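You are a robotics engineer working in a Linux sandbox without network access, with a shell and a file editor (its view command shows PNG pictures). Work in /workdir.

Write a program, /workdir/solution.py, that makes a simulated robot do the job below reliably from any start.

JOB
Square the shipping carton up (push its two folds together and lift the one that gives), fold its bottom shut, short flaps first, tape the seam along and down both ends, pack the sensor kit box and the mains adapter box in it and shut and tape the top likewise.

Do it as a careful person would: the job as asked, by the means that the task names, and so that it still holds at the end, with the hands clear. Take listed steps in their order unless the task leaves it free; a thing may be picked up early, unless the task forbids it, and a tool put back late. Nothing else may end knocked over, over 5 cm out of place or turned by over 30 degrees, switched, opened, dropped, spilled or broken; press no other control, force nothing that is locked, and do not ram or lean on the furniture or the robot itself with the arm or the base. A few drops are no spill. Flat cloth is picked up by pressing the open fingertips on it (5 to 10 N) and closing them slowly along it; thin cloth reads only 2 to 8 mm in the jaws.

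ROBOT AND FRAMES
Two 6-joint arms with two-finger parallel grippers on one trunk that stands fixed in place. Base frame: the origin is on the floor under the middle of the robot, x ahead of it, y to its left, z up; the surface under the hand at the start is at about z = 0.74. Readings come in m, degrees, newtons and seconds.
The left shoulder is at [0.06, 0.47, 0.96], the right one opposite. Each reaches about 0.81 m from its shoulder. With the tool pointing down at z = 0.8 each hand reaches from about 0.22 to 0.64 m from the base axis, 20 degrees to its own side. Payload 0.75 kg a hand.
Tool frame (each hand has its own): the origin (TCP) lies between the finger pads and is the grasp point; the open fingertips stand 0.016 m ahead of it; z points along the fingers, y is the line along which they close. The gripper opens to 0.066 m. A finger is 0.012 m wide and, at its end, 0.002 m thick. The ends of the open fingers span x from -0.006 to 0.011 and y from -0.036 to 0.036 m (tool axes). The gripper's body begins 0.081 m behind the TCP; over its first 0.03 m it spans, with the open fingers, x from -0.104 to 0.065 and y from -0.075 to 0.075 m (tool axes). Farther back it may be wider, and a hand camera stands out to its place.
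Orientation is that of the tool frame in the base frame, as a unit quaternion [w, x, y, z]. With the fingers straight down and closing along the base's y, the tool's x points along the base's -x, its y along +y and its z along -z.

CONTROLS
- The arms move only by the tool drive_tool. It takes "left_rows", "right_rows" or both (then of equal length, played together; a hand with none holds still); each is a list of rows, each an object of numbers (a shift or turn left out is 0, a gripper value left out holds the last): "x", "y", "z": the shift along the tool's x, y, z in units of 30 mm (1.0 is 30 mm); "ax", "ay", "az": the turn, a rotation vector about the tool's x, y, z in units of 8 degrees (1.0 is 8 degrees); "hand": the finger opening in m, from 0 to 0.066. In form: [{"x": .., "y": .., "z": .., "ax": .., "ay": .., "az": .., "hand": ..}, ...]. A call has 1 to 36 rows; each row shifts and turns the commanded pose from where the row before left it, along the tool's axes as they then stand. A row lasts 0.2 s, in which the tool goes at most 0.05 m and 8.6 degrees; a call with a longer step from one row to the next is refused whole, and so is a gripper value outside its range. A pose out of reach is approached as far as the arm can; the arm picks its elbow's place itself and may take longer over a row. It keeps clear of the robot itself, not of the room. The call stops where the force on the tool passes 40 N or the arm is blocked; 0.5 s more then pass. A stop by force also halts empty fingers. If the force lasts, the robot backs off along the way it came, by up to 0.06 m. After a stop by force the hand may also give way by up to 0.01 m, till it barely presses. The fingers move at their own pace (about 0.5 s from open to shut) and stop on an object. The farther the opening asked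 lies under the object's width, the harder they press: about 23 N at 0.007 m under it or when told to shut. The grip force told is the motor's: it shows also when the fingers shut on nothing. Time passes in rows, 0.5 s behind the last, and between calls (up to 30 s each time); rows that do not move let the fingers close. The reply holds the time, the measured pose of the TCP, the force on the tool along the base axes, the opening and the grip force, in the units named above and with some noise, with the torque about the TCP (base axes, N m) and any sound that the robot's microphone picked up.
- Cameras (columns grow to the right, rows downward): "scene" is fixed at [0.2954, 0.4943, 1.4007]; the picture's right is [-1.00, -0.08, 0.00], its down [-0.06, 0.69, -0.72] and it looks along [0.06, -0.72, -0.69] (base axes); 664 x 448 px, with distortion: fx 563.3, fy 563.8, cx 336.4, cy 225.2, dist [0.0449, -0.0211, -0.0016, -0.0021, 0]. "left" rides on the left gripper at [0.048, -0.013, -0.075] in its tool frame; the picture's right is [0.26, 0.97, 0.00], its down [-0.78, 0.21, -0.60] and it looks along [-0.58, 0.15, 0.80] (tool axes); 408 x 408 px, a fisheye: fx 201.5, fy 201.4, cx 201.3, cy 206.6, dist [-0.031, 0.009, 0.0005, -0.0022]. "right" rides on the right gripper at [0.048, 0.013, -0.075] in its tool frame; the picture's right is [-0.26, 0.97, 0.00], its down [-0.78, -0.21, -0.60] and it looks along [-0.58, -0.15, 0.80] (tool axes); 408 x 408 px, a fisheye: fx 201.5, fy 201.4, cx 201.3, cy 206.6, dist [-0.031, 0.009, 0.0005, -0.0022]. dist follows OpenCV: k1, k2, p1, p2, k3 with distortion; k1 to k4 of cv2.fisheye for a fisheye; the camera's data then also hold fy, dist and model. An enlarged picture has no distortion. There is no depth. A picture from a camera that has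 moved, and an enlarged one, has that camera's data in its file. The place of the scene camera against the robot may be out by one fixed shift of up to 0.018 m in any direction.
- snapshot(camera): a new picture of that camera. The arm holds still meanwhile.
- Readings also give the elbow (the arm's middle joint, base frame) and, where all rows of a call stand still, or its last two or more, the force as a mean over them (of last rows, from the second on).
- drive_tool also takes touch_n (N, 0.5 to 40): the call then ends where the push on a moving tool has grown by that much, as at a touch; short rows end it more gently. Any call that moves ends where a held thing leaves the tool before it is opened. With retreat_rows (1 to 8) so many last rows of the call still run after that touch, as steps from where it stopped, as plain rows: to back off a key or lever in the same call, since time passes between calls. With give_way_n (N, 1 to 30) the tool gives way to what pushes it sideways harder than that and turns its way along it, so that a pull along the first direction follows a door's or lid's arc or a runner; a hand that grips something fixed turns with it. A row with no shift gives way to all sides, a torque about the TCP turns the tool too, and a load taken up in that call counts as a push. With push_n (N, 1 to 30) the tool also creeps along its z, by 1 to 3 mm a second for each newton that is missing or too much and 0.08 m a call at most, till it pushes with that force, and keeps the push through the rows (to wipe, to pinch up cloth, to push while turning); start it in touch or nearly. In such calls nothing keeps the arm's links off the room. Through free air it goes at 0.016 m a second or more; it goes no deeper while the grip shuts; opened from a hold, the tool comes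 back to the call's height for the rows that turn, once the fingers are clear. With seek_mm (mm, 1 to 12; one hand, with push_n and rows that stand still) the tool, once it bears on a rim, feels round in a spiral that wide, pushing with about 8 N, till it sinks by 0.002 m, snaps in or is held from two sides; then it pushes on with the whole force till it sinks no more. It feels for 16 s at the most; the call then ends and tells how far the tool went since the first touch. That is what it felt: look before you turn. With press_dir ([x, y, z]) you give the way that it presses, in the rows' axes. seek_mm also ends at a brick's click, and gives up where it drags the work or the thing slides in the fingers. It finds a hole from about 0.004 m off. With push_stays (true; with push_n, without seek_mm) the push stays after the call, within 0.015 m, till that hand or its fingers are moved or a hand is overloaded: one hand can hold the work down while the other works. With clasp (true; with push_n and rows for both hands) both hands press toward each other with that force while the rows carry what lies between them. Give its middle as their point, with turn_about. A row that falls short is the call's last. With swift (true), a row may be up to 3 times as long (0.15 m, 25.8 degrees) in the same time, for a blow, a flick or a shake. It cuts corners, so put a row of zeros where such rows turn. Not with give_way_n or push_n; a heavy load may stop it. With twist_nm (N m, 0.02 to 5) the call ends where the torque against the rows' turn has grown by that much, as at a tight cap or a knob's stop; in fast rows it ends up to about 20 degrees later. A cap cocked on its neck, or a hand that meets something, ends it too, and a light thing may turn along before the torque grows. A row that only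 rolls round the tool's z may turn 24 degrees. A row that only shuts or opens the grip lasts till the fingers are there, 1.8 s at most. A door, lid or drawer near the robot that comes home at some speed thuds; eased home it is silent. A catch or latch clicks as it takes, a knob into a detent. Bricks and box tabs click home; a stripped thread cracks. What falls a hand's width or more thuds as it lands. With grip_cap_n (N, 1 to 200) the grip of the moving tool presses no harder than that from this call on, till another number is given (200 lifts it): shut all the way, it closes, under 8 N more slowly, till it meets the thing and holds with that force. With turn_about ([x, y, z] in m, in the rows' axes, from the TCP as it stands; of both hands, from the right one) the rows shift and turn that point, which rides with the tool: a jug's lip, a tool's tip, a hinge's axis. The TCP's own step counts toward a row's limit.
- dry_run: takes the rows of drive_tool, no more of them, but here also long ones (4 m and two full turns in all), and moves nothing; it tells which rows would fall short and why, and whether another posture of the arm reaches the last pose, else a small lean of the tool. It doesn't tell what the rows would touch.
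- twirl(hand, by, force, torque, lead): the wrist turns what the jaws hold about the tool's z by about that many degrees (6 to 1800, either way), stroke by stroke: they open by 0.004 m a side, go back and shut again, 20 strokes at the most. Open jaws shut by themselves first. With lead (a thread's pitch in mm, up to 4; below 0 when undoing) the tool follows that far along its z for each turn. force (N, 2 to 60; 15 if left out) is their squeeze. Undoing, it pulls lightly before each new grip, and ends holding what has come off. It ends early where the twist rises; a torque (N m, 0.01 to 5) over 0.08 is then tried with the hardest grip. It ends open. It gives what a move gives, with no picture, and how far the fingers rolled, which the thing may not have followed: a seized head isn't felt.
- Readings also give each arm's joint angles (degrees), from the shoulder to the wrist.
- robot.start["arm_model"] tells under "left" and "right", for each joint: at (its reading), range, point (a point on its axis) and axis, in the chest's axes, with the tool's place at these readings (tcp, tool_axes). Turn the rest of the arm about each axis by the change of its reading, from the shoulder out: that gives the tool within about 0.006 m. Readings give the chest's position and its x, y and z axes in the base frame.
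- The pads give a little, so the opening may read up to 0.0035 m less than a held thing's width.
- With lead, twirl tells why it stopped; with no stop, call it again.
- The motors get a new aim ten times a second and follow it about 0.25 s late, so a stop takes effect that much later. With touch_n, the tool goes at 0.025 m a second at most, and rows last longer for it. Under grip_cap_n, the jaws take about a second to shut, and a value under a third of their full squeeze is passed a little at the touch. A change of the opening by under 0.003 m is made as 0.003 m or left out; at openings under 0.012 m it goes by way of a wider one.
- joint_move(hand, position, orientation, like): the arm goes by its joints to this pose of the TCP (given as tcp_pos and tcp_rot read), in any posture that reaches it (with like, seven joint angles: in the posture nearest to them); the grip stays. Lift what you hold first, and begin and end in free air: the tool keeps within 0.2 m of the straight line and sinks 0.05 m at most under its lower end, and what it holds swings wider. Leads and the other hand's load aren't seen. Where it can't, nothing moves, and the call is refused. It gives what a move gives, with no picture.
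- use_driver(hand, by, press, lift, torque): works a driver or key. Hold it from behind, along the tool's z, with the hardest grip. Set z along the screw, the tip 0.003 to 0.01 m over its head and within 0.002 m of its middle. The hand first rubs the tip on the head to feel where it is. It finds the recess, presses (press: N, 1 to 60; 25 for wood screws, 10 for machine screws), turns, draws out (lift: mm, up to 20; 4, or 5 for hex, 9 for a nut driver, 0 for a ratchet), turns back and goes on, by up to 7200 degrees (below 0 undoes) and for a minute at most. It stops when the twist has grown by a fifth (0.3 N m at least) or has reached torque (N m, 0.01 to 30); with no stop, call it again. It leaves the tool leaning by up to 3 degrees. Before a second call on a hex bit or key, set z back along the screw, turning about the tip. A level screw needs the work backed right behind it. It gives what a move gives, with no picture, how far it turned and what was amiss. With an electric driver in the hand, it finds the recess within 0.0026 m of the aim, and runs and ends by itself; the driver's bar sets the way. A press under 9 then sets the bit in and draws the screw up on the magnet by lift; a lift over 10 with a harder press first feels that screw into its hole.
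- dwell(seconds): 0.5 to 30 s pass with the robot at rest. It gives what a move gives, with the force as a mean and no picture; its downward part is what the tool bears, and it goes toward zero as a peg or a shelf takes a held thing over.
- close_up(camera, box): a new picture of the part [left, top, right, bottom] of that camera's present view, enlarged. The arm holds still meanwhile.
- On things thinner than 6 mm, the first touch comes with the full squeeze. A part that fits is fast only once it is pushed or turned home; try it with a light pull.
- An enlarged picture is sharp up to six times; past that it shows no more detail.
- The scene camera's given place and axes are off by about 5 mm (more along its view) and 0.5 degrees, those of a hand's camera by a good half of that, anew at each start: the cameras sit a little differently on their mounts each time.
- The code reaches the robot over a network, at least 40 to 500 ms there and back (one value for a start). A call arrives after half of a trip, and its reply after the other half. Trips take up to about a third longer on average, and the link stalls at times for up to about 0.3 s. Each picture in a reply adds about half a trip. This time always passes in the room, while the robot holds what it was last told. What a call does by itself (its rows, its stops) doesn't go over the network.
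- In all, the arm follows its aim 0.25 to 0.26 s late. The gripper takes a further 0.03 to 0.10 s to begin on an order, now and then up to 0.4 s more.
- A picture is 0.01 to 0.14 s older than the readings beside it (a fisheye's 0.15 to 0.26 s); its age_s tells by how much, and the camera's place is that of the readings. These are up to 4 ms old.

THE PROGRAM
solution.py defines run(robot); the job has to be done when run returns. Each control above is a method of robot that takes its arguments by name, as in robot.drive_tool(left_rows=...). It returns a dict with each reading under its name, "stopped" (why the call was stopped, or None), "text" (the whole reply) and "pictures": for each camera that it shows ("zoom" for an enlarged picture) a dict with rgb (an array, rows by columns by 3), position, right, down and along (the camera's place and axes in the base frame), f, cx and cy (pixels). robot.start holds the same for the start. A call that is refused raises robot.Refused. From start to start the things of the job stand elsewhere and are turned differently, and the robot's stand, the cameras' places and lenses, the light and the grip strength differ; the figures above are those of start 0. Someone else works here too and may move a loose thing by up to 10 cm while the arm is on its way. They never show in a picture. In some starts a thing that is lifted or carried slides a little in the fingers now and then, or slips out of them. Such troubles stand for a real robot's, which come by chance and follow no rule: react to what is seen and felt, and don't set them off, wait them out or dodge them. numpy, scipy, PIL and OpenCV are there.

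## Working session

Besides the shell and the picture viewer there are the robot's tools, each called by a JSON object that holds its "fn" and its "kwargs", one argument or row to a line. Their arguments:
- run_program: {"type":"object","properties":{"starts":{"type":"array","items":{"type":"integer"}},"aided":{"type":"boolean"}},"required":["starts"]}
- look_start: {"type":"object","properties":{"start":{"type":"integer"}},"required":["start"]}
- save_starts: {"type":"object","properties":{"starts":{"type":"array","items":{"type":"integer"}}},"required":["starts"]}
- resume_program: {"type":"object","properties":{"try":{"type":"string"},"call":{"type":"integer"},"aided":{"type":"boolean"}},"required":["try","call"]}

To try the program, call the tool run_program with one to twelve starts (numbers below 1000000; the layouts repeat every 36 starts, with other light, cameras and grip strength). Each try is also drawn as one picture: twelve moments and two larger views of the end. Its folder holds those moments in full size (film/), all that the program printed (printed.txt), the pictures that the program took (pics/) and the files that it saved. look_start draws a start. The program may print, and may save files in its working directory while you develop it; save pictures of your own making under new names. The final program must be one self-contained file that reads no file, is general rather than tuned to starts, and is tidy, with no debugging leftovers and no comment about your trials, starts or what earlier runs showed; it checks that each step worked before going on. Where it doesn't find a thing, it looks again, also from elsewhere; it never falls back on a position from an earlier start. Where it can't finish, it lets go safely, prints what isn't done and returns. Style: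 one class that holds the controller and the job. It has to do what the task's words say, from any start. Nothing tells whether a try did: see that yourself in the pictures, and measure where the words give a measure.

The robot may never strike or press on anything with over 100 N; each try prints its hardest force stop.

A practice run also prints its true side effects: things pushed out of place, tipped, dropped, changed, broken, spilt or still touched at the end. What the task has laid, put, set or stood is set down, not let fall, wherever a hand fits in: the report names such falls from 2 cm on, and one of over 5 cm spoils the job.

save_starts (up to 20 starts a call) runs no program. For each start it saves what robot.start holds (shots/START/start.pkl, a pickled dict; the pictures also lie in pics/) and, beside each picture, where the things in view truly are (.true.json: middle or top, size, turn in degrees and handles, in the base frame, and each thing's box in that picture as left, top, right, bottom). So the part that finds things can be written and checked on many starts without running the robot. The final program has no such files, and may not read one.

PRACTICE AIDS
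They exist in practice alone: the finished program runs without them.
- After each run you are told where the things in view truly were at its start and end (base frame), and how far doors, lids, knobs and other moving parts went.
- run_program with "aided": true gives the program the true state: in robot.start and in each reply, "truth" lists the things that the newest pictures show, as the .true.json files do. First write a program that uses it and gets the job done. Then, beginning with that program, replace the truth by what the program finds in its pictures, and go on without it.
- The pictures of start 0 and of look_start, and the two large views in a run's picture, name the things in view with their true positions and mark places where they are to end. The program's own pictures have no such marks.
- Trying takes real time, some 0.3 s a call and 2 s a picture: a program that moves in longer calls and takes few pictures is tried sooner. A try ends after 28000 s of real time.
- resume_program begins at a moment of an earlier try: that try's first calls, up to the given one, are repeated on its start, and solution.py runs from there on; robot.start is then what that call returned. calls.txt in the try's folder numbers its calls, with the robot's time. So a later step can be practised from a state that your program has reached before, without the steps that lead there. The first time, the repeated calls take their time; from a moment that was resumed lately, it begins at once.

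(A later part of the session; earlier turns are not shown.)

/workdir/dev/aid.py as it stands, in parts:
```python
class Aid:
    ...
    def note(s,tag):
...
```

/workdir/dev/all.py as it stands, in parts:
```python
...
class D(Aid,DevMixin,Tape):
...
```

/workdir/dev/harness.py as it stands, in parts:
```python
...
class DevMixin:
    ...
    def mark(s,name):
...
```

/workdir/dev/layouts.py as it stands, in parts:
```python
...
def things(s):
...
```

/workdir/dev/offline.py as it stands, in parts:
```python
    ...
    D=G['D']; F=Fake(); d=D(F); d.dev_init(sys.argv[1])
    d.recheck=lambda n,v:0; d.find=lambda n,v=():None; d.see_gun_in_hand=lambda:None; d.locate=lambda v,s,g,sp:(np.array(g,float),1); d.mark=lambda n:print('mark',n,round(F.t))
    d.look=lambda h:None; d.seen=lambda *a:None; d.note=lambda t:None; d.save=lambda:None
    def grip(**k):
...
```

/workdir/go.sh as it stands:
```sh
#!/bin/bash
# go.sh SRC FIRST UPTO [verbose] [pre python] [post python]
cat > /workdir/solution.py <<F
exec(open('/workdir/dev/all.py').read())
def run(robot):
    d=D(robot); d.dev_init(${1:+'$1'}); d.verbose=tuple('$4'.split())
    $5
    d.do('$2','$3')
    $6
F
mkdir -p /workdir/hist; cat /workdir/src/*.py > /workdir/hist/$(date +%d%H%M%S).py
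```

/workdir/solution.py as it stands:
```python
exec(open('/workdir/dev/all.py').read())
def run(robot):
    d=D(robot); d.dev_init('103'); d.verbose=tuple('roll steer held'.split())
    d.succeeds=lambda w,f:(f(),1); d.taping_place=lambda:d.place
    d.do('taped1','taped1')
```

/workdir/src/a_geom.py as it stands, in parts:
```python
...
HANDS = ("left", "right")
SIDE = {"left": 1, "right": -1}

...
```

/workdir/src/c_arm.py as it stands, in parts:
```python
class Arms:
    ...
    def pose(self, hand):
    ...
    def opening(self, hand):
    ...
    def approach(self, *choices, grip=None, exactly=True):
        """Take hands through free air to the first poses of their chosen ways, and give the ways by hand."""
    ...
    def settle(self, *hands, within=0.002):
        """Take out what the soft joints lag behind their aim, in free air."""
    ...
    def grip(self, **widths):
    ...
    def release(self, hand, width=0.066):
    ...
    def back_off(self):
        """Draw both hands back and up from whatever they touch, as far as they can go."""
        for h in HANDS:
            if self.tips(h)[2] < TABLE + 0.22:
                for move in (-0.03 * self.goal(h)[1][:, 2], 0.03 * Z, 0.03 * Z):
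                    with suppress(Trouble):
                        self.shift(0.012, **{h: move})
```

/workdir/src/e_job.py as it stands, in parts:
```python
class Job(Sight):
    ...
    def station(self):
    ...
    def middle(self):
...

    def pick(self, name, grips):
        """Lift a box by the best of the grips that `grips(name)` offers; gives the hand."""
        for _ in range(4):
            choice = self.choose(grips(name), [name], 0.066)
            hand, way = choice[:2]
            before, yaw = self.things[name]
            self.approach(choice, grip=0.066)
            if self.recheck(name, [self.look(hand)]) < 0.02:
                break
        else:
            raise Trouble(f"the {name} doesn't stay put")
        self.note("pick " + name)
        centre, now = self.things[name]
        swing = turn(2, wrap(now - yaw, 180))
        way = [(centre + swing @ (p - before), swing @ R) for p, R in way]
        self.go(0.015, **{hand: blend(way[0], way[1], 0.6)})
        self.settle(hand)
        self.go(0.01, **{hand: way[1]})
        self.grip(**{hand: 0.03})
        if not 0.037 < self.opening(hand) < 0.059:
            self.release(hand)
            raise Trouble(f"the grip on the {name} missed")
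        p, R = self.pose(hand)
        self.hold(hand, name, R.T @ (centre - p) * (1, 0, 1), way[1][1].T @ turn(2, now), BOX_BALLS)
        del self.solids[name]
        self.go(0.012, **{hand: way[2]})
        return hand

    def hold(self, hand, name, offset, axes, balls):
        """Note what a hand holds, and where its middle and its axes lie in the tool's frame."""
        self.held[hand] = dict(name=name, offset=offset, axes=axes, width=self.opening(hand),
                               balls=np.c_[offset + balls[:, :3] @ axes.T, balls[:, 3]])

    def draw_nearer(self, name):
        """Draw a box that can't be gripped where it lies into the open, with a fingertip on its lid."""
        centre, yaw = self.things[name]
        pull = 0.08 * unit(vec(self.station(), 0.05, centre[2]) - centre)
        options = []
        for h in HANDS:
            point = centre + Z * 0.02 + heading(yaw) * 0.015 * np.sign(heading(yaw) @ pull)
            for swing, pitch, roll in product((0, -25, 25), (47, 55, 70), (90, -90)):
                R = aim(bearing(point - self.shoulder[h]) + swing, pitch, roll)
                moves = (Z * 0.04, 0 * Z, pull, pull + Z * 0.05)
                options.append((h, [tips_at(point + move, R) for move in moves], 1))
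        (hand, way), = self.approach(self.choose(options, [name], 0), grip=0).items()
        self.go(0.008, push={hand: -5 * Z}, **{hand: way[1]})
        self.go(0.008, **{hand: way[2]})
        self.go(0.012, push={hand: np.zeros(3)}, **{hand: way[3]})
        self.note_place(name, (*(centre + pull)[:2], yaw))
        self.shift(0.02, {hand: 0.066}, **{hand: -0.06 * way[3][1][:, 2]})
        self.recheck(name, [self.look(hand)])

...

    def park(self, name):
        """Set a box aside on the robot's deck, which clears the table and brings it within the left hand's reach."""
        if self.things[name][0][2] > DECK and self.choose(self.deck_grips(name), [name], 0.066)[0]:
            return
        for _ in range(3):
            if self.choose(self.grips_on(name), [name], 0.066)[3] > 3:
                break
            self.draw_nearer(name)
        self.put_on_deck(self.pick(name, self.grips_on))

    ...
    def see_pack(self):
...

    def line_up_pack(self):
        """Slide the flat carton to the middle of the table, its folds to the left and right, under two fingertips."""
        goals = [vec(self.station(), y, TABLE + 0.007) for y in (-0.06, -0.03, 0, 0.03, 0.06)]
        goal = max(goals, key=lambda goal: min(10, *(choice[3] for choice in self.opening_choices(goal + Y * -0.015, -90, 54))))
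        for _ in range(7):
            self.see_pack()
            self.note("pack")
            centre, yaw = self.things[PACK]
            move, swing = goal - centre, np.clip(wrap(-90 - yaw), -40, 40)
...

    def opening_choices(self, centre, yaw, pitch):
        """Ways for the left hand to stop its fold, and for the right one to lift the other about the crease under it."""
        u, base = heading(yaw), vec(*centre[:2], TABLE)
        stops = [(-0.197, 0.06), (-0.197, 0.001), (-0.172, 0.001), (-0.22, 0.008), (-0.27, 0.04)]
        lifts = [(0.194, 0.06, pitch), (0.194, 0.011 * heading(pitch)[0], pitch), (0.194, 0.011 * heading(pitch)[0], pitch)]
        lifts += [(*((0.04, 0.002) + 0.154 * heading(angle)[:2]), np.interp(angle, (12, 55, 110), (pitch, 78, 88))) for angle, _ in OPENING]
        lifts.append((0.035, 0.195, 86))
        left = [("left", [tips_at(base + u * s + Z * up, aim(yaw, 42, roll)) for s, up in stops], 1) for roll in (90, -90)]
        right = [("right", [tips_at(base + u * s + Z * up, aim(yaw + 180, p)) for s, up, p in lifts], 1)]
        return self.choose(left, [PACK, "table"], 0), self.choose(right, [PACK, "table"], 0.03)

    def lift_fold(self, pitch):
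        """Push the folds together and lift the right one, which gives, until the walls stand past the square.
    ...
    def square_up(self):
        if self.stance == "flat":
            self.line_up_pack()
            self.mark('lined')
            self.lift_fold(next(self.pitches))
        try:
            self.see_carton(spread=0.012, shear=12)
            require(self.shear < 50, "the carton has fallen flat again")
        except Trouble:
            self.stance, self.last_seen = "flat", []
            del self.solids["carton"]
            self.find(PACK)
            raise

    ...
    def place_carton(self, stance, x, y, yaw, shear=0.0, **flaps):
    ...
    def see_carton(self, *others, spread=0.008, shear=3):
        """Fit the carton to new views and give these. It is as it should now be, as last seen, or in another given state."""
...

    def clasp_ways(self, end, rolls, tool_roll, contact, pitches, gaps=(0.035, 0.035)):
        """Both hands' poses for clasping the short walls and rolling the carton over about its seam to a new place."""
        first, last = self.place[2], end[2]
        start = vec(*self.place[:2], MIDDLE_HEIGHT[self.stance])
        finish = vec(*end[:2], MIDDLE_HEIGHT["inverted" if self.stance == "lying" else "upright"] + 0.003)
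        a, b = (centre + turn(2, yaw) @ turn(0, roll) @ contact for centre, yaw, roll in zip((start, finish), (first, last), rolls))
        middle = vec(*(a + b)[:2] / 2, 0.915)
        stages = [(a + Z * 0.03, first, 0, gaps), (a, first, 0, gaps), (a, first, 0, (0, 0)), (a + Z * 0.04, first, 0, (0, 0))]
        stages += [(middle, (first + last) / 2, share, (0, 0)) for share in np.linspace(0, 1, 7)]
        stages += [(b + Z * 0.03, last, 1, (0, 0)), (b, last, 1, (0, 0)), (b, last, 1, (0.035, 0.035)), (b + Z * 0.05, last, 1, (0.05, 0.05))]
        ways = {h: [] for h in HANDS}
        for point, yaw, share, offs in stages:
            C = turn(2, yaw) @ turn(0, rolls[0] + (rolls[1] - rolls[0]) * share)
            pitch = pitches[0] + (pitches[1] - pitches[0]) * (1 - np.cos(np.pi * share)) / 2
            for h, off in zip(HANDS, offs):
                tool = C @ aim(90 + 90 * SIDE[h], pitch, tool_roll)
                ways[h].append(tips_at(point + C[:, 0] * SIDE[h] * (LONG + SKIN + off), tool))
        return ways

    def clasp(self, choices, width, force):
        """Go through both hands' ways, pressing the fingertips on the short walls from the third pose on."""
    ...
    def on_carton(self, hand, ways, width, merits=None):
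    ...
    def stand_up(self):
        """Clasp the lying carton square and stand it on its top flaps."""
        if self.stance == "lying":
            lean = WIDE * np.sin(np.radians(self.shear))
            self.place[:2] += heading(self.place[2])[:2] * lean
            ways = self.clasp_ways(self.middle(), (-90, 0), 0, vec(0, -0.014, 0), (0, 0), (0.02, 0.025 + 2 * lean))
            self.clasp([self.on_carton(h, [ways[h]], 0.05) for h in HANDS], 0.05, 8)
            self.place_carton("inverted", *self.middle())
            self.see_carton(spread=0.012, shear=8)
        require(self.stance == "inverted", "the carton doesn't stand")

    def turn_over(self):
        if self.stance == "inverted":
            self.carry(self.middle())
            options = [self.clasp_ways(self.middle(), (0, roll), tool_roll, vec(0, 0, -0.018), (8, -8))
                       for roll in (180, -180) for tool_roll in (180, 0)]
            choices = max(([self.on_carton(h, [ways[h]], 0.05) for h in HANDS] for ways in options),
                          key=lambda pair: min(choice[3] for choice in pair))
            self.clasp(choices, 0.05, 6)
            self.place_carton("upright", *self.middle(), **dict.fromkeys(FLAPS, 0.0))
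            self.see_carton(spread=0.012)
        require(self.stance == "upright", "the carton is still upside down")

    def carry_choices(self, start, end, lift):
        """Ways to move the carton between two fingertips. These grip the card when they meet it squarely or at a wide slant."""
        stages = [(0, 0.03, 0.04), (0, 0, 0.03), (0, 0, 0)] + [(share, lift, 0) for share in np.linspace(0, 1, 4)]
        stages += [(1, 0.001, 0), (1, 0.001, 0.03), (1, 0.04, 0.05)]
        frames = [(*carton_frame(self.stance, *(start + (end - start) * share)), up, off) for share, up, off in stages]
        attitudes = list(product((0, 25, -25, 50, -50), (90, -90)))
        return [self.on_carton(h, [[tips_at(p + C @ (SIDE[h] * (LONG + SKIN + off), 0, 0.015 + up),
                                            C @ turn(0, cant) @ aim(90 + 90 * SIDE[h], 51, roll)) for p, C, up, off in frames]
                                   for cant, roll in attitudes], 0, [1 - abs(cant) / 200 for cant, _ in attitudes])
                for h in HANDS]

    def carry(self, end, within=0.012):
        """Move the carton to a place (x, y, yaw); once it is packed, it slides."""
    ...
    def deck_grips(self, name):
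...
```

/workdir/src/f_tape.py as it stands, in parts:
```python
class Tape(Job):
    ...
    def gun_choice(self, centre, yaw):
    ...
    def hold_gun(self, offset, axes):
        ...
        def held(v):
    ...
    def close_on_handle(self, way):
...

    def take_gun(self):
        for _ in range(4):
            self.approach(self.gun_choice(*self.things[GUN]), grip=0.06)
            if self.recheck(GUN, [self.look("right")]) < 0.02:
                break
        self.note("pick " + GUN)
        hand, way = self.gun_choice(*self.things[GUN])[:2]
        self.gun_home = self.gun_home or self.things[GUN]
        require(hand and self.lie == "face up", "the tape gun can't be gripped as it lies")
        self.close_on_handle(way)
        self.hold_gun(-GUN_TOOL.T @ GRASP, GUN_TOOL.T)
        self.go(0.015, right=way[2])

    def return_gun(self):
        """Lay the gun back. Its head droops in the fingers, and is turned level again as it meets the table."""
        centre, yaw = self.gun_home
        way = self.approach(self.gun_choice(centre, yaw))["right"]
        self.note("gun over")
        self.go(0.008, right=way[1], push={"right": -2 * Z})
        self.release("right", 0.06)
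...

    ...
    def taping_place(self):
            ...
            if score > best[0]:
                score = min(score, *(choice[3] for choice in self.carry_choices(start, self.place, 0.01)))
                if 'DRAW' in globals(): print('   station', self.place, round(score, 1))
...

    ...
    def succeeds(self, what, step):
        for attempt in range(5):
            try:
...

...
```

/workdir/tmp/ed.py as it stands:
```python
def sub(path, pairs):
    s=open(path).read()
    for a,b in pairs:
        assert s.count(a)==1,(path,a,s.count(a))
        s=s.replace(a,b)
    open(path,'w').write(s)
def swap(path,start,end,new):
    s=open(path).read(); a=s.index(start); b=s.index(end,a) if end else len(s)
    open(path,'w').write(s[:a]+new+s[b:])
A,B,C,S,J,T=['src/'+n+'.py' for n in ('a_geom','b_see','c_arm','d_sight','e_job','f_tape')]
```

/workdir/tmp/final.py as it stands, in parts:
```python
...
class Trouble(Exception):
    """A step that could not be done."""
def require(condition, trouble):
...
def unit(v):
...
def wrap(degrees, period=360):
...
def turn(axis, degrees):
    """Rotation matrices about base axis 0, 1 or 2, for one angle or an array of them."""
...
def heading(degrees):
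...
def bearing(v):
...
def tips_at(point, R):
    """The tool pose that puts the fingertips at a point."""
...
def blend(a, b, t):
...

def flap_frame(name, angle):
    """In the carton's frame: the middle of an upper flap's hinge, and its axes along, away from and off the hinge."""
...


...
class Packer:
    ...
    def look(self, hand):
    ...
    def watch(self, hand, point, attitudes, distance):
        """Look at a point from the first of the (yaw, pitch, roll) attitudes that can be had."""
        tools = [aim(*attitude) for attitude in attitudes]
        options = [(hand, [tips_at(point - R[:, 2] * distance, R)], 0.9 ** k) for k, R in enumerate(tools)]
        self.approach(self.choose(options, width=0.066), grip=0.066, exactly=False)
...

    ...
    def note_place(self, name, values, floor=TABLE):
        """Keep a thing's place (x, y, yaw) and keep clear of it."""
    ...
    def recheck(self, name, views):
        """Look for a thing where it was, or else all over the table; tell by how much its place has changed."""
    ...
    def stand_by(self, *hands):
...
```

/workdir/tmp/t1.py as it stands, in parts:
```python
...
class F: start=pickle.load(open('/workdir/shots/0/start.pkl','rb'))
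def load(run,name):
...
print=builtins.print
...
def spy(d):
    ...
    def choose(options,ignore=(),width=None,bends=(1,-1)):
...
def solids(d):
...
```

View /workdir/runs/103_start7/film.png

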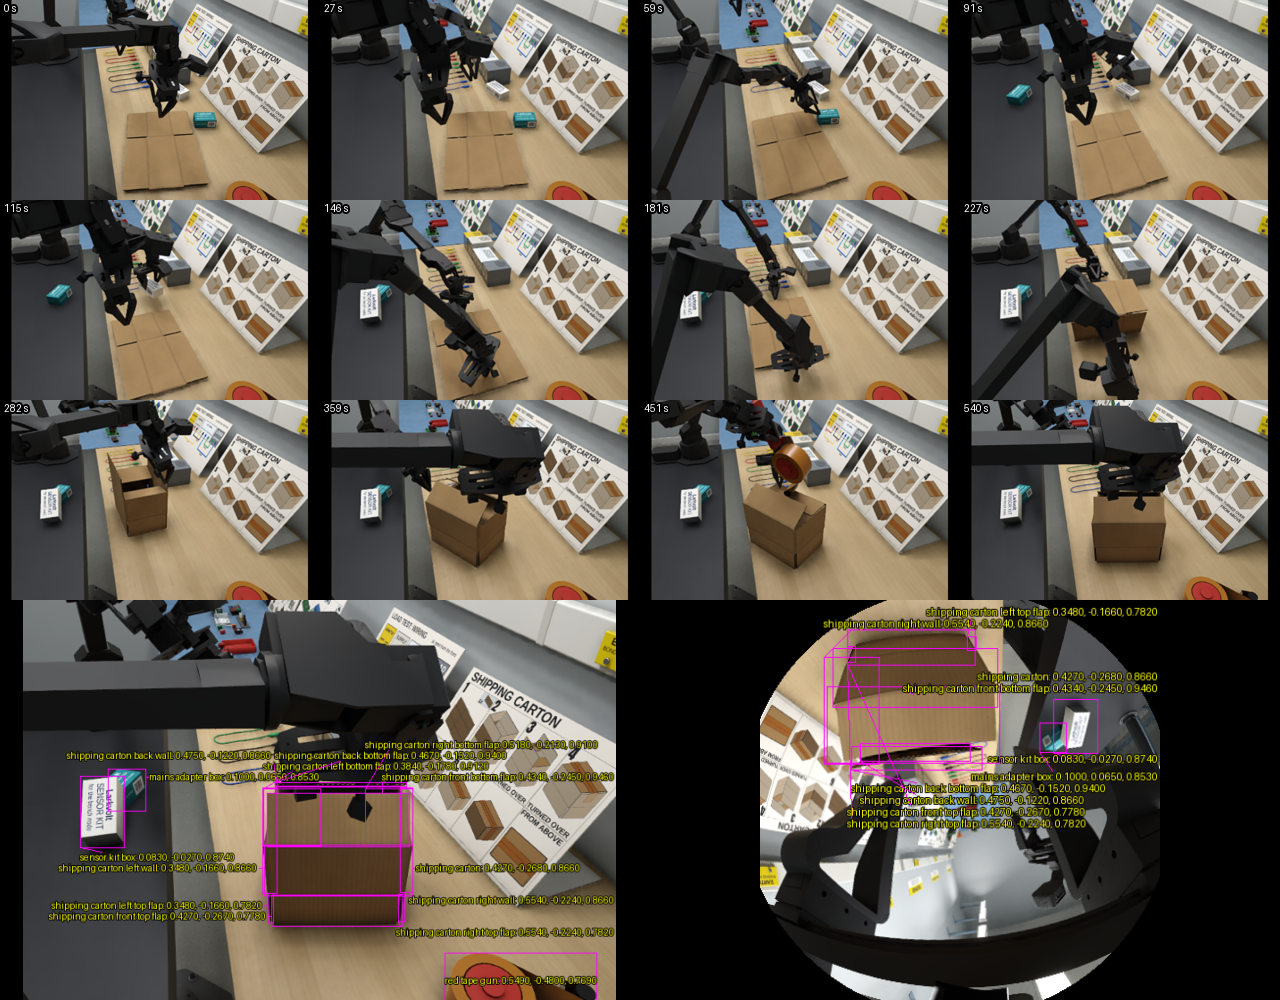

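```bash
cd /workdir && cat > tmp/e.py <<'E'
from ed import *
sub(S,[('''        """Look at a point from the first of the (yaw, pitch, roll) attitudes that can be had."""
        tools = [aim(*attitude) for attitude in attitudes]
''','''        """Look at a point from the first of the (yaw, pitch, roll) attitudes that can be had, or else from the shoulder."""
        tools = [aim(*attitude) for attitude in attitudes]
        tools += [aim(bearing(point - self.shoulder[hand]), pitch) for pitch in (55, 70, 38)]
'''),
('''                with suppress(Trouble):
                    views.append(self.watch(hand, self.things[PACK][0], others, 0.24))
''','''                with suppress(Trouble):
                    views.append(self.watch(hand, self.things[PACK][0], others, 0.24))
''')])
swap(J,'    def pick(self, name, grips):','    def hold(self','''    def come_to(self, name, choice, width=0.066, within=0.02):
        """Take a hand to the start of the way that `choice()` gives for a thing, until the thing is seen to have stayed.

        Gives the hand, and the way moved to where the thing now shows."""
        for _ in range(4):
            before, yaw = self.things[name]
            (hand, way), = self.approach(choice(), grip=width).items()
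            if self.recheck(name, [self.look(hand)]) < within:
                self.note("pick " + name)
                centre, now = self.things[name]
                swing = turn(2, wrap(now - yaw, 180))
                return hand, [(centre + swing @ (p - before), swing @ R) for p, R in way]
        raise Trouble(f"the {name} doesn't stay put")

    def pick(self, name, grips):
        """Lift a box by the best of the grips that `grips(name)` offers; gives the hand."""
        hand, way = self.come_to(name, lambda: self.choose(grips(name), [name], 0.066))
        self.go(0.015, **{hand: blend(way[0], way[1], 0.6)})
        self.settle(hand)
        self.go(0.01, **{hand: way[1]})
        self.grip(**{hand: 0.03})
        if not 0.037 < self.opening(hand) < 0.059:
            self.release(hand)
            raise Trouble(f"the grip on the {name} missed")
        (p, R), (centre, yaw) = self.pose(hand), self.things[name]
        self.hold(hand, name, R.T @ (centre - p) * (1, 0, 1), way[1][1].T @ turn(2, yaw), BOX_BALLS)
        del self.solids[name]
        self.go(0.012, **{hand: way[2]})
        return hand

''')
swap(J,'    def draw_nearer(self, name):','    def park(self','''    def drawing_choice(self, name):
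        """A way to draw a box towards the middle of the table with a fingertip on its lid."""
        centre, yaw = self.things[name]
        pull = 0.08 * unit(vec(self.station(), 0.05, centre[2]) - centre)
        ahead, options = heading(yaw) * np.sign(heading(yaw) @ pull), []
        for h, lead, swing, pitch, roll in product(HANDS, (0.15, 0.3), (0, -25, 25, -50, 50), (55, 45, 70, 35, 85), (90, -90, 0)):
            point = centre + Z * 0.02 + ahead * lead * BOXES[name][0]
            R = aim(bearing(point - self.shoulder[h]) + swing, pitch, roll)
            moves = (Z * 0.04 - 0.04 * R[:, 2], Z * 0.025, 0 * Z, pull, pull + Z * 0.04, pull + Z * 0.05 - 0.05 * R[:, 2])
            options.append((h, [tips_at(point + move, R) for move in moves], 1 - lead - 0.2 * (pitch < 40)))
        return self.choose(options, [name], 0)

    def draw_nearer(self, name):
        """Draw a box that can't be gripped where it lies into the open."""
        hand, way = self.come_to(name, partial(self.drawing_choice, name))
        centre, yaw = self.things[name]
        self.grip(**{hand: 0})
        self.go(0.012, **{hand: way[1]})
        self.go(0.008, push={hand: -5 * Z}, **{hand: way[2]})
        self.go(0.008, **{hand: way[3]})
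        self.go(0.012, push={hand: np.zeros(3)}, **{hand: way[4]})
        self.note_place(name, (*(centre + way[3][0] - way[2][0])[:2], yaw))
        self.go(0.02, {hand: 0.066}, **{hand: way[5]})
        self.recheck(name, [self.look(hand)])

    def put_on_deck(self, hand):
        name, offset, axes = (self.held[hand][key] for key in ("name", "offset", "axes"))
        spots = [vec(0.1, y, DECK + 0.02) for y in (0.085, -0.045, 0.215)]
        spots = [spot for spot in spots if all(np.linalg.norm(spot - self.things[other][0]) > 0.12 for other in BOXES if other != name)]
        options = [(hand, [(spot + Z * up - R @ offset, R) for up in (0.06, 0.003, 0.07)], 0.7 ** k)
                   for k, spot in enumerate(spots) for yaw in range(0, 360, 30) for R in [turn(2, yaw) @ axes.T]]
        way = self.approach(self.choose(options, ["load"]))[hand]
        self.go(0.008, **{hand: way[1]})
        self.release(hand)
        p, R = way[1]
        self.note_place(name, (*(p + R @ offset)[:2], bearing(R @ axes[:, 0])), DECK)
        self.go(0.015, **{hand: way[2]})
        self.stand_by(hand)

''')
swap(J,'    def line_up_pack(self):','    def opening_choices','''    def sliding_options(self, hand, goal, swing, reach=1):
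        """Ways for a fingertip, on its own side of the flat carton or amid it, to slide the carton to a goal and turn it."""
        (centre, yaw), options = self.things[PACK], []
        for turned, pitch, roll in product((0, 25, -25, 50), (75, 62, 50, 42), (90, -90)):
            out = heading(SIDE[hand] * (90 + turned) - swing / 2)
            arm = reach * out * min((0.14, 0.085) / (abs(out @ turn(2, yaw))[:2] + 1e-6)) + Z * 0.001
            points = [centre + arm + Z * 0.045, centre + arm] + [goal + turn(2, swing * share) @ arm for share in (0, 0.5, 1)]
            R = aim(bearing(goal + arm - self.shoulder[hand]), pitch, roll)
            if points[1][0] > self.edge + 0.02:
                options.append((hand, [tips_at(p, R) for p in points + [points[-1] + Z * 0.05]], 1 - abs(turned) / 100))
        return options

    def opening_room(self, centre, yaw, pitch):
        return min(10, *(choice[3] for choice in self.opening_choices(centre, yaw, pitch)))

    def line_up_pack(self, pitch):
        """Slide the flat carton under the fingertips to where it can be opened, its folds to the left and right."""
        goals = [vec(self.station() - nearer, y, TABLE + 0.007) for nearer in (0, 0.02) for y in np.linspace(-0.06, 0.09, 6)]
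        goal = max(goals, key=lambda goal: min(self.opening_room(goal + Y * off, -90, pitch) for off in (-0.015, 0.015)))
        if 'DRAW' in globals(): print('   goal', goal, [self.opening_room(goal + Y * off, -90, pitch) for off in (-0.015, 0.015)])
        for _ in range(7):
            self.see_pack()
            self.note("pack")
            centre, yaw = self.things[PACK]
            move, swing = goal - centre, np.clip(wrap(-90 - yaw), -40, 40)
            if np.linalg.norm(move) < 0.025 and abs(swing) < 5 and self.opening_room(centre, yaw, pitch):
                return
            end = goal
            choices = [self.choose(self.sliding_options(h, end, swing), [PACK, "table"], 0) for h in HANDS]
            if not all(choice[0] for choice in choices):
                end, swing = centre + move * min(1, 0.12 / np.linalg.norm(move)), 0
                choices = [self.choose([way for h in HANDS for way in self.sliding_options(h, end, 0, 0)], [PACK, "table"], 0)]
            ways = self.approach(*choices, grip=0)
            self.go(0.008, push={h: -5 * Z for h in ways}, **{h: ways[h][1] for h in ways})
            self.go(0.01, **{h: ways[h][2:-1] for h in ways})
            self.go(0.012, push={h: np.zeros(3) for h in ways}, **{h: ways[h][-1] for h in ways})
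            self.note_place(PACK, (*end[:2], yaw + swing))
            self.stand_by("left")
        raise Trouble("the flat carton doesn't slide into place")

''')
sub(J,[('''            self.line_up_pack()
            self.mark('lined')
            self.lift_fold(next(self.pitches))
''','''            pitch = next(self.pitches)
            self.line_up_pack(pitch)
            self.mark('lined')
            self.lift_fold(pitch)
''')])
swap(T,'    def take_gun(self):','    def return_gun','''    def take_gun(self):
        self.come_to(GUN, lambda: self.gun_choice(*self.things[GUN]), 0.06)
        hand, way = self.gun_choice(*self.things[GUN])[:2]
        self.gun_home = self.gun_home or self.things[GUN]
        require(hand and self.lie == "face up", "the tape gun can't be gripped as it lies")
        self.close_on_handle(way)
        self.hold_gun(-GUN_TOOL.T @ GRASP, GUN_TOOL.T)
        self.go(0.015, right=way[2])

''')
E
PYTHONPATH=tmp python tmp/e.py && cat > tmp/k8.py <<'E'
exec(open('/workdir/tmp/t1.py').read())
import time
def att(c): 
    if c[0] is None: return None
    R=c[1][1][1]; return c[0],round(bearing(R[:,2])),round(np.degrees(np.arcsin(-R[2,2]))),round(c[3],1)
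d=load('103_start2','parkA'); t=time.time(); print('2',att(d.drawing_choice(KIT)),time.time()-t); solids(d)
d=load('103_start12','parkA'); print('12',att(d.drawing_choice(KIT))); d.note_place(KIT,(0.709,0.065,10));print('12',att(d.drawing_choice(KIT))); solids(d)
for r in ('103_start17','103_start24','103_start5','103_start0','103_start3','103_start30','103_start14','103_start7'):
    d=load(r,'parkK'); t=time.time()
    goals = [vec(d.station() - nearer, y, TABLE + 0.007) for nearer in (0, 0.02) for y in np.linspace(-0.06, 0.09, 6)]
    print(r,d.edge,[round(min(d.opening_room(g + Y * off, -90, 58) for off in (-0.015, 0.015))) for g in goals],round(time.time()-t,1),d.things[GUN][0][:2])
    goal = max(goals, key=lambda goal: min(d.opening_room(goal + Y * off, -90, 58) for off in (-0.015, 0.015)))
    c,yaw=d.things[PACK]; sw=np.clip(wrap(-90 - yaw), -40, 40)
    print('   ',[att(d.choose(d.sliding_options(h, goal, sw), [PACK, "table"], 0)) for h in HANDS],att(d.choose([way for h in HANDS for way in d.sliding_options(h, goal, 0, 0)], [PACK, "table"], 0)))
for y in (0.085,-0.045,0.215):
    out=[]
    for yaw in range(0,180,15):
        d.note_place(KIT,(0.1,y,yaw),DECK); d.solids.pop(ADAPTER,None); out.append(round(d.choose(d.deck_grips(KIT),[KIT],0.066)[3]))
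    print(y,out)
E
python -W ignore tmp/k8.py
```

```text
2 ('left', 21, 45, np.float64(10.0)) 0.2644686698913574
    deck [-0.43 -0.8 ] [0.17 0.8 ]
    flat carton [ 0.248 -0.26 ] [ 0.608 -0.01 ]
    tape gun [ 0.415 -0.511] [ 0.587 -0.384]
    handle [ 0.284 -0.519] [ 0.424 -0.489]
    sensor kit box [0.541 0.148] [0.651 0.202]
    clutter 13 [ 0.315 -0.815] [ 0.745 -0.725]
    clutter 27 [ 0.23 -0.75] [ 0.66  -0.655]
    clutter 28 [ 0.325 -0.68 ] [ 0.755 -0.65 ]
    clutter 50 [ 0.665 -0.675] [ 1.095 -0.54 ]
    clutter 72 [ 0.685 -0.46 ] [ 1.115 -0.43 ]
    clutter 73 [ 0.665 -0.455] [ 1.095 -0.425]
    clutter 115 [ 0.625 -0.45 ] [ 1.055 -0.215]
    clutter 134 [ 0.62 -0.24] [ 1.05 -0.12]
    clutter 206 [0.565 0.205] [0.995 0.24 ]
    clutter 207 [0.55  0.215] [0.98  0.245]
    clutter 235 [0.515 0.22 ] [0.945 0.385]
    clutter 291 [0.535 0.36 ] [0.965 0.665]
    back [ 0.7 -0.8] [1.  0.8]
    mains adapter box [0.059 0.055] [0.141 0.105]
12 ('left', -7, 45, np.float64(8.3))
12 None
    deck [-0.43 -0.8 ] [0.17 0.8 ]
    flat carton [ 0.209 -0.3  ] [ 0.569 -0.05 ]
    tape gun [ 0.413 -0.543] [ 0.585 -0.416]
    handle [ 0.273 -0.52 ] [ 0.413 -0.49 ]
    sensor kit box [0.654 0.038] [0.764 0.092]
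    clutter 15 [ 0.315 -0.815] [ 0.745 -0.715]
    clutter 27 [ 0.225 -0.74 ] [ 0.655 -0.655]
    clutter 47 [ 0.66 -0.68] [ 1.09  -0.555]
    clutter 141 [ 0.62  -0.335] [ 1.05  -0.085]
    clutter 159 [ 0.615 -0.08 ] [1.045 0.005]
    clutter 227 [0.515 0.21 ] [0.945 0.345]
    clutter 240 [0.535 0.32 ] [0.965 0.41 ]
    clutter 291 [0.555 0.385] [0.985 0.665]
    back [ 0.7 -0.8] [1.  0.8]
    mains adapter box [0.059 0.055] [0.141 0.105]
103_start17 0.1999999999999999 [10, 0, 0, 0, 0, 0, 10, 6, 0, 0, 0, 0] 0.3 [ 0.3593 -0.592 ]
    [None, ('right', 38, 75, np.float64(11.8))] ('right', 51, 75, np.float64(11.8))
103_start24 0.19499999999999995 [0, 0, 0, 0, 0, 0, 0, 0, 0, 0, 0, 0] 0.4 [ 0.3501 -0.3742]
    [('left', -56, 75, np.float64(11.8)), ('right', 42, 75, np.float64(11.8))] ('right', 51, 75, np.float64(11.8))
103_start5 0.2549999999999999 [10, 0, 0, 0, 0, 0, 10, 6, 0, 0, 0, 0] 0.3 [ 0.4435 -0.4622]
    [('left', -58, 75, np.float64(8.4)), ('right', 38, 75, np.float64(11.8))] ('right', 51, 75, np.float64(11.8))
103_start0 0.1999999999999999 [10, 0, 0, 0, 0, 0, 10, 6, 0, 0, 0, 0] 0.3 [ 0.4215 -0.5343]
    [('left', -51, 75, np.float64(11.8)), ('right', 38, 42, np.float64(11.6))] ('right', 51, 42, np.float64(9.6))
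103_start3 0.1999999999999999 [10, 0, 0, 0, 0, 0, 10, 6, 0, 0, 0, 0] 0.3 [ 0.3734 -0.5517]
    [('left', -53, 75, np.float64(11.8)), ('right', 36, 42, np.float64(11.7))] ('right', 51, 75, np.float64(11.8))
103_start30 0.1999999999999999 [10, 0, 0, 0, 0, 0, 10, 6, 0, 0, 0, 0] 0.3 [ 0.3893 -0.5582]
    [('left', -53, 75, np.float64(8.8)), ('right', 42, 42, np.float64(11.6))] ('right', 51, 75, np.float64(11.8))
103_start14 0.2549999999999999 [10, 0, 0, 0, 0, 0, 10, 6, 0, 0, 0, 0] 0.3 [ 0.3636 -0.556 ]
    [('left', -57, 75, np.float64(8.7)), ('right', 38, 75, np.float64(11.8))] ('right', 51, 75, np.float64(11.8))
103_start7 0.2549999999999999 [10, 0, 0, 0, 0, 0, 10, 6, 0, 0, 0, 0] 0.4 [ 0.466  -0.5003]
    [('left', -54, 75, np.float64(8.8)), ('right', 40, 42, np.float64(11.6))] ('right', 51, 75, np.float64(11.8))
0.085 [12, 12, 12, 12, 12, 12, 12, 12, 12, 12, 12, 12]
-0.045 [12, 12, 12, 12, 12, 12, 12, 12, 12, 12, 12, 12]
0.215 [12, 12, 12, 12, 12, 12, 12, 12, 12, 12, 12, 12]
```

```bash
cd /workdir && cat > tmp/k8.py <<'E'
exec(open('/workdir/tmp/t1.py').read())
d=load('103_start24','parkK'); print(d.things[GUN]); solids(d)
def right(centre,yaw,pitch,last):
    u, base = heading(yaw), vec(*centre[:2], TABLE)
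    lifts = [(0.194, 0.06, pitch), (0.194, 0.011 * heading(pitch)[0], pitch), (0.194, 0.011 * heading(pitch)[0], pitch)]
    lifts += [(*((0.04, 0.002) + 0.154 * heading(angle)[:2]), np.interp(angle, (12, 55, 110), (pitch, min(78,last), last))) for angle, _ in OPENING]
    lifts.append((0.035, 0.195, last-2))
    return d.choose([("right", [tips_at(base + u * s + Z * up, aim(yaw + 180, p)) for s, up, p in lifts], 1)], [PACK, "table"], 0.03)[3]
for last in (88,78):
  for yaw in (-90,-100,-110,-120):
    for x in (0.39,0.36,0.335):
      print(last,yaw,x,[f"{d.opening_choices(vec(x,y,0),yaw,58)[0][3]:.0f}/{right(vec(x,y,0),yaw,58,last):.0f}" for y in np.arange(-0.075,0.07,0.015)])
E
python -W ignore tmp/k8.py
```

```text
(array([ 0.3501, -0.3742,  0.769 ]), np.float64(15.317250864875717))
    deck [-0.43 -0.8 ] [0.17 0.8 ]
    flat carton [ 0.273 -0.207] [0.633 0.043]
    tape gun [ 0.411 -0.379] [ 0.583 -0.252]
    handle [ 0.28  -0.389] [ 0.42  -0.359]
    clutter 9 [ 0.22  -0.815] [ 0.65  -0.745]
    clutter 11 [ 0.31 -0.77] [ 0.74  -0.735]
    clutter 25 [ 0.22 -0.76] [ 0.65  -0.665]
    clutter 48 [ 0.665 -0.69 ] [ 1.095 -0.55 ]
    clutter 156 [ 0.66 -0.38] [ 1.09 -0.01]
    clutter 172 [ 0.665 -0.025] [1.095 0.07 ]
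    clutter 205 [0.58  0.205] [1.01  0.235]
    clutter 206 [0.525 0.21 ] [0.955 0.24 ]
    clutter 222 [0.5   0.215] [0.93 0.32]
    clutter 240 [0.52  0.295] [0.95 0.41]
    clutter 291 [0.535 0.385] [0.965 0.665]
    back [ 0.695 -0.8  ] [0.995 0.8  ]
    mains adapter box [0.059 0.055] [0.141 0.105]
    sensor kit box [ 0.035 -0.047] [0.145 0.007]
88 -90 0.39 ['10/0', '10/0', '10/0', '10/0', '10/0', '10/0', '10/0', '10/0', '10/0', '10/0']
88 -90 0.36 ['10/0', '10/0', '10/0', '10/0', '10/8', '10/2', '10/0', '10/0', '10/0', '10/0']
88 -90 0.335 ['10/0', '10/6', '10/12', '10/12', '10/11', '10/8', '10/0', '10/0', '10/0', '10/0']
88 -100 0.39 ['0/1', '0/3', '0/0', '0/2', '0/0', '0/0', '0/0', '0/0', '0/0', '0/0']
88 -100 0.36 ['10/5', '10/12', '10/12', '10/11', '10/7', '10/0', '10/0', '10/0', '10/0', '10/0']
88 -100 0.335 ['10/9', '10/12', '10/12', '10/12', '10/11', '10/7', '10/0', '10/0', '10/0', '10/0']
88 -110 0.39 ['0/12', '0/12', '0/9', '0/4', '0/0', '0/0', '0/0', '0/0', '0/0', '0/0']
88 -110 0.36 ['0/11', '0/0', '0/0', '0/0', '0/0', '0/0', '0/0', '0/0', '0/0', '0/0']
88 -110 0.335 ['0/0', '0/0', '0/0', '0/0', '0/0', '0/0', '0/0', '0/0', '0/0', '0/0']
88 -120 0.39 ['0/0', '0/0', '0/0', '0/0', '0/0', '0/0', '0/0', '0/0', '0/0', '0/0']
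88 -120 0.36 ['0/0', '0/0', '0/0', '0/0', '0/0', '0/0', '0/0', '0/0', '0/0', '0/0']
88 -120 0.335 ['0/0', '0/0', '0/0', '0/0', '0/0', '0/0', '0/0', '0/0', '0/0', '0/0']
78 -90 0.39 ['10/0', '10/0', '10/0', '10/0', '10/1', '10/5', '10/3', '10/0', '10/0', '10/0']
78 -90 0.36 ['10/0', '10/0', '10/0', '10/0', '10/8', '10/12', '10/10', '10/6', '10/0', '10/0']
78 -90 0.335 ['10/0', '10/6', '10/12', '10/12', '10/12', '10/12', '10/12', '10/10', '10/6', '10/0']
78 -100 0.39 ['0/1', '0/3', '0/0', '0/2', '0/12', '0/9', '0/4', '0/0', '0/0', '0/0']
78 -100 0.36 ['10/5', '10/12', '10/12', '10/12', '10/12', '10/12', '10/10', '10/6', '10/0', '10/0']
78 -100 0.335 ['10/9', '10/12', '10/12', '10/12', '10/12', '10/12', '10/12', '10/10', '10/6', '10/0']
78 -110 0.39 ['0/12', '0/12', '0/12', '0/11', '0/10', '0/0', '0/0', '0/0', '0/0', '0/0']
78 -110 0.36 ['0/11', '0/0', '0/0', '0/0', '0/0', '0/0', '0/0', '0/0', '0/0', '0/0']
78 -110 0.335 ['0/0', '0/0', '0/0', '0/0', '0/0', '0/0', '0/0', '0/0', '0/0', '0/0']
78 -120 0.39 ['0/0', '0/0', '0/0', '0/0', '0/0', '0/0', '0/0', '0/0', '0/0', '0/0']
78 -120 0.36 ['0/0', '0/0', '0/0', '0/0', '0/0', '0/0', '0/0', '0/0', '0/0', '0/0']
78 -120 0.335 ['0/0', '0/0', '0/0', '0/0', '0/0', '0/0', '0/0', '0/0', '0/0', '0/0']
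```

```bash
cd /workdir && cat > tmp/e.py <<'E'
from ed import *
swap(J,'    def opening_room(self','            end = goal\n','''    def opening_room(self, centre, yaw, pitch):
        return min(10, *(choice[3] for choice in self.opening_choices(centre, yaw, pitch)))

    def line_up_pack(self, pitch):
        """Slide the flat carton under the fingertips to where it can be opened, its folds to the left and right."""
        goals = [(vec(max(self.station() - nearer, self.edge + 0.115), y, TABLE + 0.007), square)
                 for nearer, square, y in product((0, 0.025, 0.05), (-90, -97), (-0.06, -0.045, -0.03))]
        goal, square = max(goals, key=lambda goal: min(self.opening_room(goal[0] + off, goal[1], pitch)
                                                       for off in (-0.015 * Y, 0.015 * Y, 0.01 * X)))
        if 'DRAW' in globals(): print('   goal', goal, square)
        for _ in range(7):
            self.see_pack()
            self.note("pack")
            centre, yaw = self.things[PACK]
            move, swing = goal - centre, np.clip(wrap(square - yaw), -40, 40)
            if np.linalg.norm(move) < 0.025 and abs(swing) < 5 and self.opening_room(centre, yaw, pitch):
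                return
''')
E
PYTHONPATH=tmp python tmp/e.py && cat > tmp/k8.py <<'E'
exec(open('/workdir/tmp/t1.py').read())
d=load('103_start12','parkA'); spy(d); d.note_place(KIT,(0.709,0.065,10)); d.drawing_choice(KIT)
d=load('103_start24','parkK'); pitch=58
goals = [(vec(max(d.station() - nearer, d.edge + 0.115), y, TABLE + 0.007), square) for nearer, square, y in product((0, 0.025, 0.05), (-90, -97), (-0.06, -0.045, -0.03))]
for g in goals: print(g,round(min(d.opening_room(g[0] + off, g[1], pitch) for off in (-0.015 * Y, 0.015 * Y, 0.01 * X))))
del d.solids[PACK]
for x in (0.39,0.365,0.34):
  for yaw in (90,83):
    d.place_carton('lying',x,-0.045,yaw,15)
    ways = d.clasp_ways(d.middle(), (-90, 0), 0, vec(0, -0.014, 0), (0, 0), (0.02, 0.025 + 2 * 0.02))
    print(x,yaw,[d.on_carton(h, [ways[h]], 0.05)[3] for h in HANDS])
E
python -W ignore tmp/k8.py
```

```text
  reachable 0 of 300
(array([ 0.39 , -0.06 ,  0.747]), -90) 0
(array([ 0.39 , -0.045,  0.747]), -90) 0
(array([ 0.39 , -0.03 ,  0.747]), -90) 0
(array([ 0.39 , -0.06 ,  0.747]), -97) 0
(array([ 0.39 , -0.045,  0.747]), -97) 0
(array([ 0.39 , -0.03 ,  0.747]), -97) 0
(array([ 0.365, -0.06 ,  0.747]), -90) 0
(array([ 0.365, -0.045,  0.747]), -90) 0
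(array([ 0.365, -0.03 ,  0.747]), -90) 0
(array([ 0.365, -0.06 ,  0.747]), -97) 1
(array([ 0.365, -0.045,  0.747]), -97) 2
(array([ 0.365, -0.03 ,  0.747]), -97) 4
(array([ 0.34 , -0.06 ,  0.747]), -90) 0
(array([ 0.34 , -0.045,  0.747]), -90) 0
(array([ 0.34 , -0.03 ,  0.747]), -90) 2
(array([ 0.34 , -0.06 ,  0.747]), -97) 4
(array([ 0.34 , -0.045,  0.747]), -97) 10
(array([ 0.34 , -0.03 ,  0.747]), -97) 10
0.39 90 [np.float64(11.510141902926865), 0]
0.39 83 [np.float64(11.504660332664312), np.float64(1.435318149394357)]
0.365 90 [np.float64(11.50737122012652), np.float64(1.4349555298504961)]
0.365 83 [np.float64(11.50368353653722), np.float64(5.261455984590159)]
0.34 90 [np.float64(11.5041551788642), np.float64(5.0407508543746165)]
0.34 83 [np.float64(11.502379658164251), np.float64(5.25984255776257)]
```

```bash
cd /workdir && sed -i 's/d.see_gun_in_hand=lambda:None/d.see_gun_in_hand=lambda:True; d.shows_tape=lambda v:True/' dev/offline.py && sed -i 's/product(HANDS, (0.15, 0.3), (0, -25, 25, -50, 50), (55, 45, 70, 35, 85), (90, -90, 0))/product(HANDS, (0.15, 0.36), (0, -25, 25, -50, 50), (55, 45, 70, 39, 85), (90, -90, 0))/' src/e_job.py && ./go.sh "" "" "" "" && cat > tmp/off.sh <<'E'
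#!/bin/bash
# off.sh RUN FIRST UPTO
rm -f /tmp/off/log.txt; cd /workdir; timeout 500 python -W ignore dev/offline.py $1 $2 ${3:-taped2} 2>&1 | tr '\n' ' '; echo; grep -v -E "true|^   (confirm|recheck)" /tmp/off/log.txt | cut -c1-150 | tail -${4:-25}
E
chmod +x tmp/off.sh; time tmp/off.sh 103_start24 parkK
```

```text
mark parkK 120 mark lined 189 mark lined 231 mark lined 269 mark lined 306 mark lined 344 
restored 103_start24 parkK 120.0 120.0 0.0
   goal [ 0.34  -0.045  0.747] -97
Could not square the carton up: the flat carton doesn't open.
   goal [ 0.34  -0.03   0.747] -97
Could not square the carton up: the flat carton doesn't open.
   goal [ 0.34  -0.045  0.747] -97
Could not square the carton up: the flat carton doesn't open.
   goal [ 0.34  -0.045  0.747] -97
Could not square the carton up: the flat carton doesn't open.
   goal [ 0.34  -0.03   0.747] -97
Could not square the carton up: the flat carton doesn't open.
GAVE UP popped
real	0m7.279s
user	0m7.416s
sys	0m0.035s
```

```bash
cd /workdir && sed -i 's/d.look=lambda h:None;/d.yielding=lambda h,q,f:0; d.look=lambda h:None;/' dev/offline.py && sed -i 's/d.locate=lambda v,s,g,sp:(np.array(g,float),1)/d.fit_carton=lambda v,s,g,sp,sh=3:(np.array(g,float),1)/' dev/offline.py && time tmp/off.sh 103_start24 parkK
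```

```text
mark parkK 120 mark lined 189 mark popped 248 mark stood 291 mark short 335 mark shut1 400 mark carried 426 mark mid 492 mark laid 509 mark taped1 563 
restored 103_start24 parkK 120.0 120.0 0.0
   goal [ 0.34  -0.045  0.747] -97
   let up far 59 -4
   let up near 58 -3
   station [  0.39   -0.155 127.   ] 8
Could not turn it over: no hand can reach.
Could not turn it over: no hand can reach.
Could not turn it over: no hand can reach.
Could not turn it over: no hand can reach.
Could not turn it over: no hand can reach.
GAVE UP flipped
real	0m13.772s
user	0m13.872s
sys	0m0.099s
```

```bash
cd /workdir && cat > tmp/k8.py <<'E'
exec(open('/workdir/tmp/t1.py').read())
def loadoff(name):
    d=D(F); M=pickle.load(open('/tmp/off/marks.pkl','rb')); t=[k for k in M if M[k]['_name']==name][-1]; d.__dict__.update(pickle.loads(M[t]['d'])); return d
d=load('103_start24','parkK'); del d.solids[PACK]; d.place_carton('inverted',0.39,-0.155,127,left=98,right=98,near=90,far=90); spy(d)
print([c[3] for c in d.carry_choices(d.place,d.middle(),0.015)])
d.place_carton('inverted',0.39,0,90)
options = [d.clasp_ways(d.middle(), (0, roll), tool_roll, vec(0, 0, -0.018), (8, -8)) for roll in (180, -180) for tool_roll in (180, 0)]
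for ways in options: print([d.on_carton(h, [ways[h]], 0.05)[3] for h in HANDS])
E
python -W ignore tmp/k8.py
```

```text
[np.float64(11.597306820631161), np.float64(11.819097261064469)]
  reachable 1 of 1
    (-18, 'right', 0, -1, np.float64(14.9), {'tape gun': -18})
[np.float64(11.451276820329257), 0]
  reachable 1 of 1
    (-18, 'left', 0, 1, np.float64(17.7), {'-': -18})
  reachable 1 of 1
    (-21, 'right', 0, 1, np.float64(14.9), {'-': -18, 'tape gun': -21})
[0, 0]
  reachable 1 of 1
    (-18, 'right', 0, 1, np.float64(10.9), {'tape gun': -18})
[np.float64(11.675238090462837), 0]
  reachable 1 of 1
    (-18, 'left', 0, -1, np.float64(13.7), {'-': -18})
  reachable 1 of 1
    (-21, 'right', 0, -1, np.float64(10.9), {'-': -18, 'tape gun': -21})
[0, 0]
```

```bash
cd /workdir && cat > tmp/e.py <<'E'
from ed import *
sub(J,[('''    def clasp_ways(self, end, rolls,''','''    def clasp_ways(self, begin, end, rolls,'''),
('''        first, last = self.place[2], end[2]
        start = vec(*self.place[:2], MIDDLE_HEIGHT[self.stance])
''','''        first, last = begin[2], end[2]
        start = vec(*begin[:2], MIDDLE_HEIGHT[self.stance])
'''),
('''self.clasp_ways(self.middle(), (-90, 0), 0,''','''self.clasp_ways(self.place, self.middle(), (-90, 0), 0,''')])
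swap(J,'    def turn_over(self):','    def carry_choices','''    def turning_choices(self, begin, end):
        options = [self.clasp_ways(begin, end, (0, roll), tool_roll, vec(0, 0, -0.018), (8, -8))
                   for roll in (180, -180) for tool_roll in (180, 0)]
        return max(([self.on_carton(h, [ways[h]], 0.05) for h in HANDS] for ways in options), key=least)

    def turn_over(self):
        if self.stance == "inverted":
            places = [self.middle() + (-nearer, left, 0) for nearer, left in ((0, 0), (0, 0.025), (0.02, 0.025), (0.02, 0.05))]
            place = max(places, key=lambda place: min(least(self.turning_choices(place - (0, 0.012, 0), place)), 8))
            self.carry(place, 0.015)
            self.clasp(self.turning_choices(self.place, place), 0.05, 6)
            self.place_carton("upright", *place, **dict.fromkeys(FLAPS, 0.0))
            self.see_carton(spread=0.012)
        require(self.stance == "upright", "the carton is still upside down")

''')
sub(J,[('''        return min(10, *(choice[3] for choice in self.opening_choices(centre, yaw, pitch)))''','''        return min(10, least(self.opening_choices(centre, yaw, pitch)))''')])
sub(T,[('''min(score, *(choice[3] for choice in self.carry_choices(start, self.place, 0.01)))''','''min(score, least(self.carry_choices(start, self.place, 0.01)))''')])
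sub(A,[('''def flap_frame(name, angle):''','''def least(choices):
    """The lowest score among some hands' chosen ways."""
    return min(choice[3] for choice in choices)


def flap_frame(name, angle):''')])
E
PYTHONPATH=tmp python tmp/e.py && for r in 24 17 2 12 5; do tmp/off.sh 103_start$r parkA; done
```

```text
mark parkA 71 mark parkK 116 mark lined 185 mark popped 244 mark stood 287 mark short 331 mark shut1 396 mark carried 422 mark mid 488 mark laid 505 mark taped1 559 mark flipped 636 mark A 719 mark K 759 mark near 823 mark shut2 859 mark carried 891 mark mid 959 mark laid 976 mark taped2 1025 
restored 103_start24 parkA 71.3 71.3 0.0
   goal [ 0.34  -0.045  0.747] -97
   let up far 59 -4
   let up near 58 -3
   station [  0.39   -0.155 127.   ] 8
   let up near 59 2
   let up far 60 -4
   station [  0.39   -0.155 127.   ] 8
mark parkA 78 mark parkK 108 mark lined 149 mark popped 201 mark stood 244 mark short 287 mark shut1 352 mark carried 376 mark mid 447 mark laid 464 mark taped1 518 mark flipped 586 mark A 645 mark K 682 mark near 747 mark shut2 782 mark carried 811 mark mid 879 mark laid 896 mark taped2 953 
restored 103_start17 parkA 77.6 77.6 0.0
   goal [ 0.39  -0.06   0.747] -90
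   let up far 59 -4
   let up near 58 -3
   station [  0.39   -0.155 127.   ] 8
   let up near 59 2
   let up far 60 -4
   station [  0.39   -0.155 127.   ] 7.8
   station [  0.415  -0.155 127.   ] 8
mark parkA 71 mark parkK 116 mark lined 185 mark popped 244 mark stood 287 mark short 331 mark shut1 396 mark carried 422 mark mid 488 mark laid 505 mark taped1 559 mark flipped 636 mark A 719 mark K 759 mark near 823 mark shut2 859 mark carried 891 mark mid 959 mark laid 976 mark taped2 1025 
restored 103_start24 parkA 71.3 71.3 0.0
   goal [ 0.34  -0.045  0.747] -97
   let up far 59 -4
   let up near 58 -3
   station [  0.39   -0.155 127.   ] 8
   let up near 59 2
   let up far 60 -4
   station [  0.39   -0.155 127.   ] 8
mark parkA 76 mark parkK 124 mark lined 148 mark popped 200 mark stood 246 mark short 290 mark shut1 353 mark carried 380 mark mid 445 mark laid 462 mark taped1 514 mark flipped 586 mark A 646 mark K 684 mark near 747 mark shut2 782 mark carried 812 mark mid 877 mark laid 894 mark taped2 945 
restored 103_start12 parkA 75.7 75.7 0.0
   goal [ 0.39  -0.06   0.747] -90
   let up far 59 -4
   let up near 58 -3
   station [  0.39   -0.155 127.   ] 8
   let up near 59 2
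   let up far 60 -4
   station [  0.39   -0.155 127.   ] 8
mark parkA 67 mark parkK 114 mark lined 139 mark popped 190 mark stood 233 mark short 274 mark shut1 341 mark carried 365 mark mid 429 mark laid 446 mark taped1 493 mark flipped 563 mark A 622 mark K 663 mark near 728 mark shut2 763 mark carried 792 mark mid 857 mark laid 874 mark taped2 921 
restored 103_start5 parkA 66.7 66.7 0.0
   goal [ 0.39  -0.06   0.747] -90
   let up far 59 -4
   let up near 58 -3
   station [  0.39   -0.155 127.   ] 8
   let up near 59 2
   let up far 60 -4
   station [  0.39   -0.155 127.   ] 8
```

```bash
cd /workdir && sed -i 's/for attempt in range(5):/for attempt in range(ATTEMPTS):/' src/f_tape.py && sed -i 's/^SIDE = {"left": 1, "right": -1}$/SIDE = {"left": 1, "right": -1}\nATTEMPTS = 5/' src/a_geom.py && ./go.sh "" "" "" "long pinched held steer roll fold" "globals()['ATTEMPTS']=2" && cat solution.py
```

```text
exec(open('/workdir/dev/all.py').read())
def run(robot):
    d=D(robot); d.dev_init(); d.verbose=tuple('long pinched held steer roll fold'.split())
    globals()['ATTEMPTS']=2
    d.do('','')
    
```

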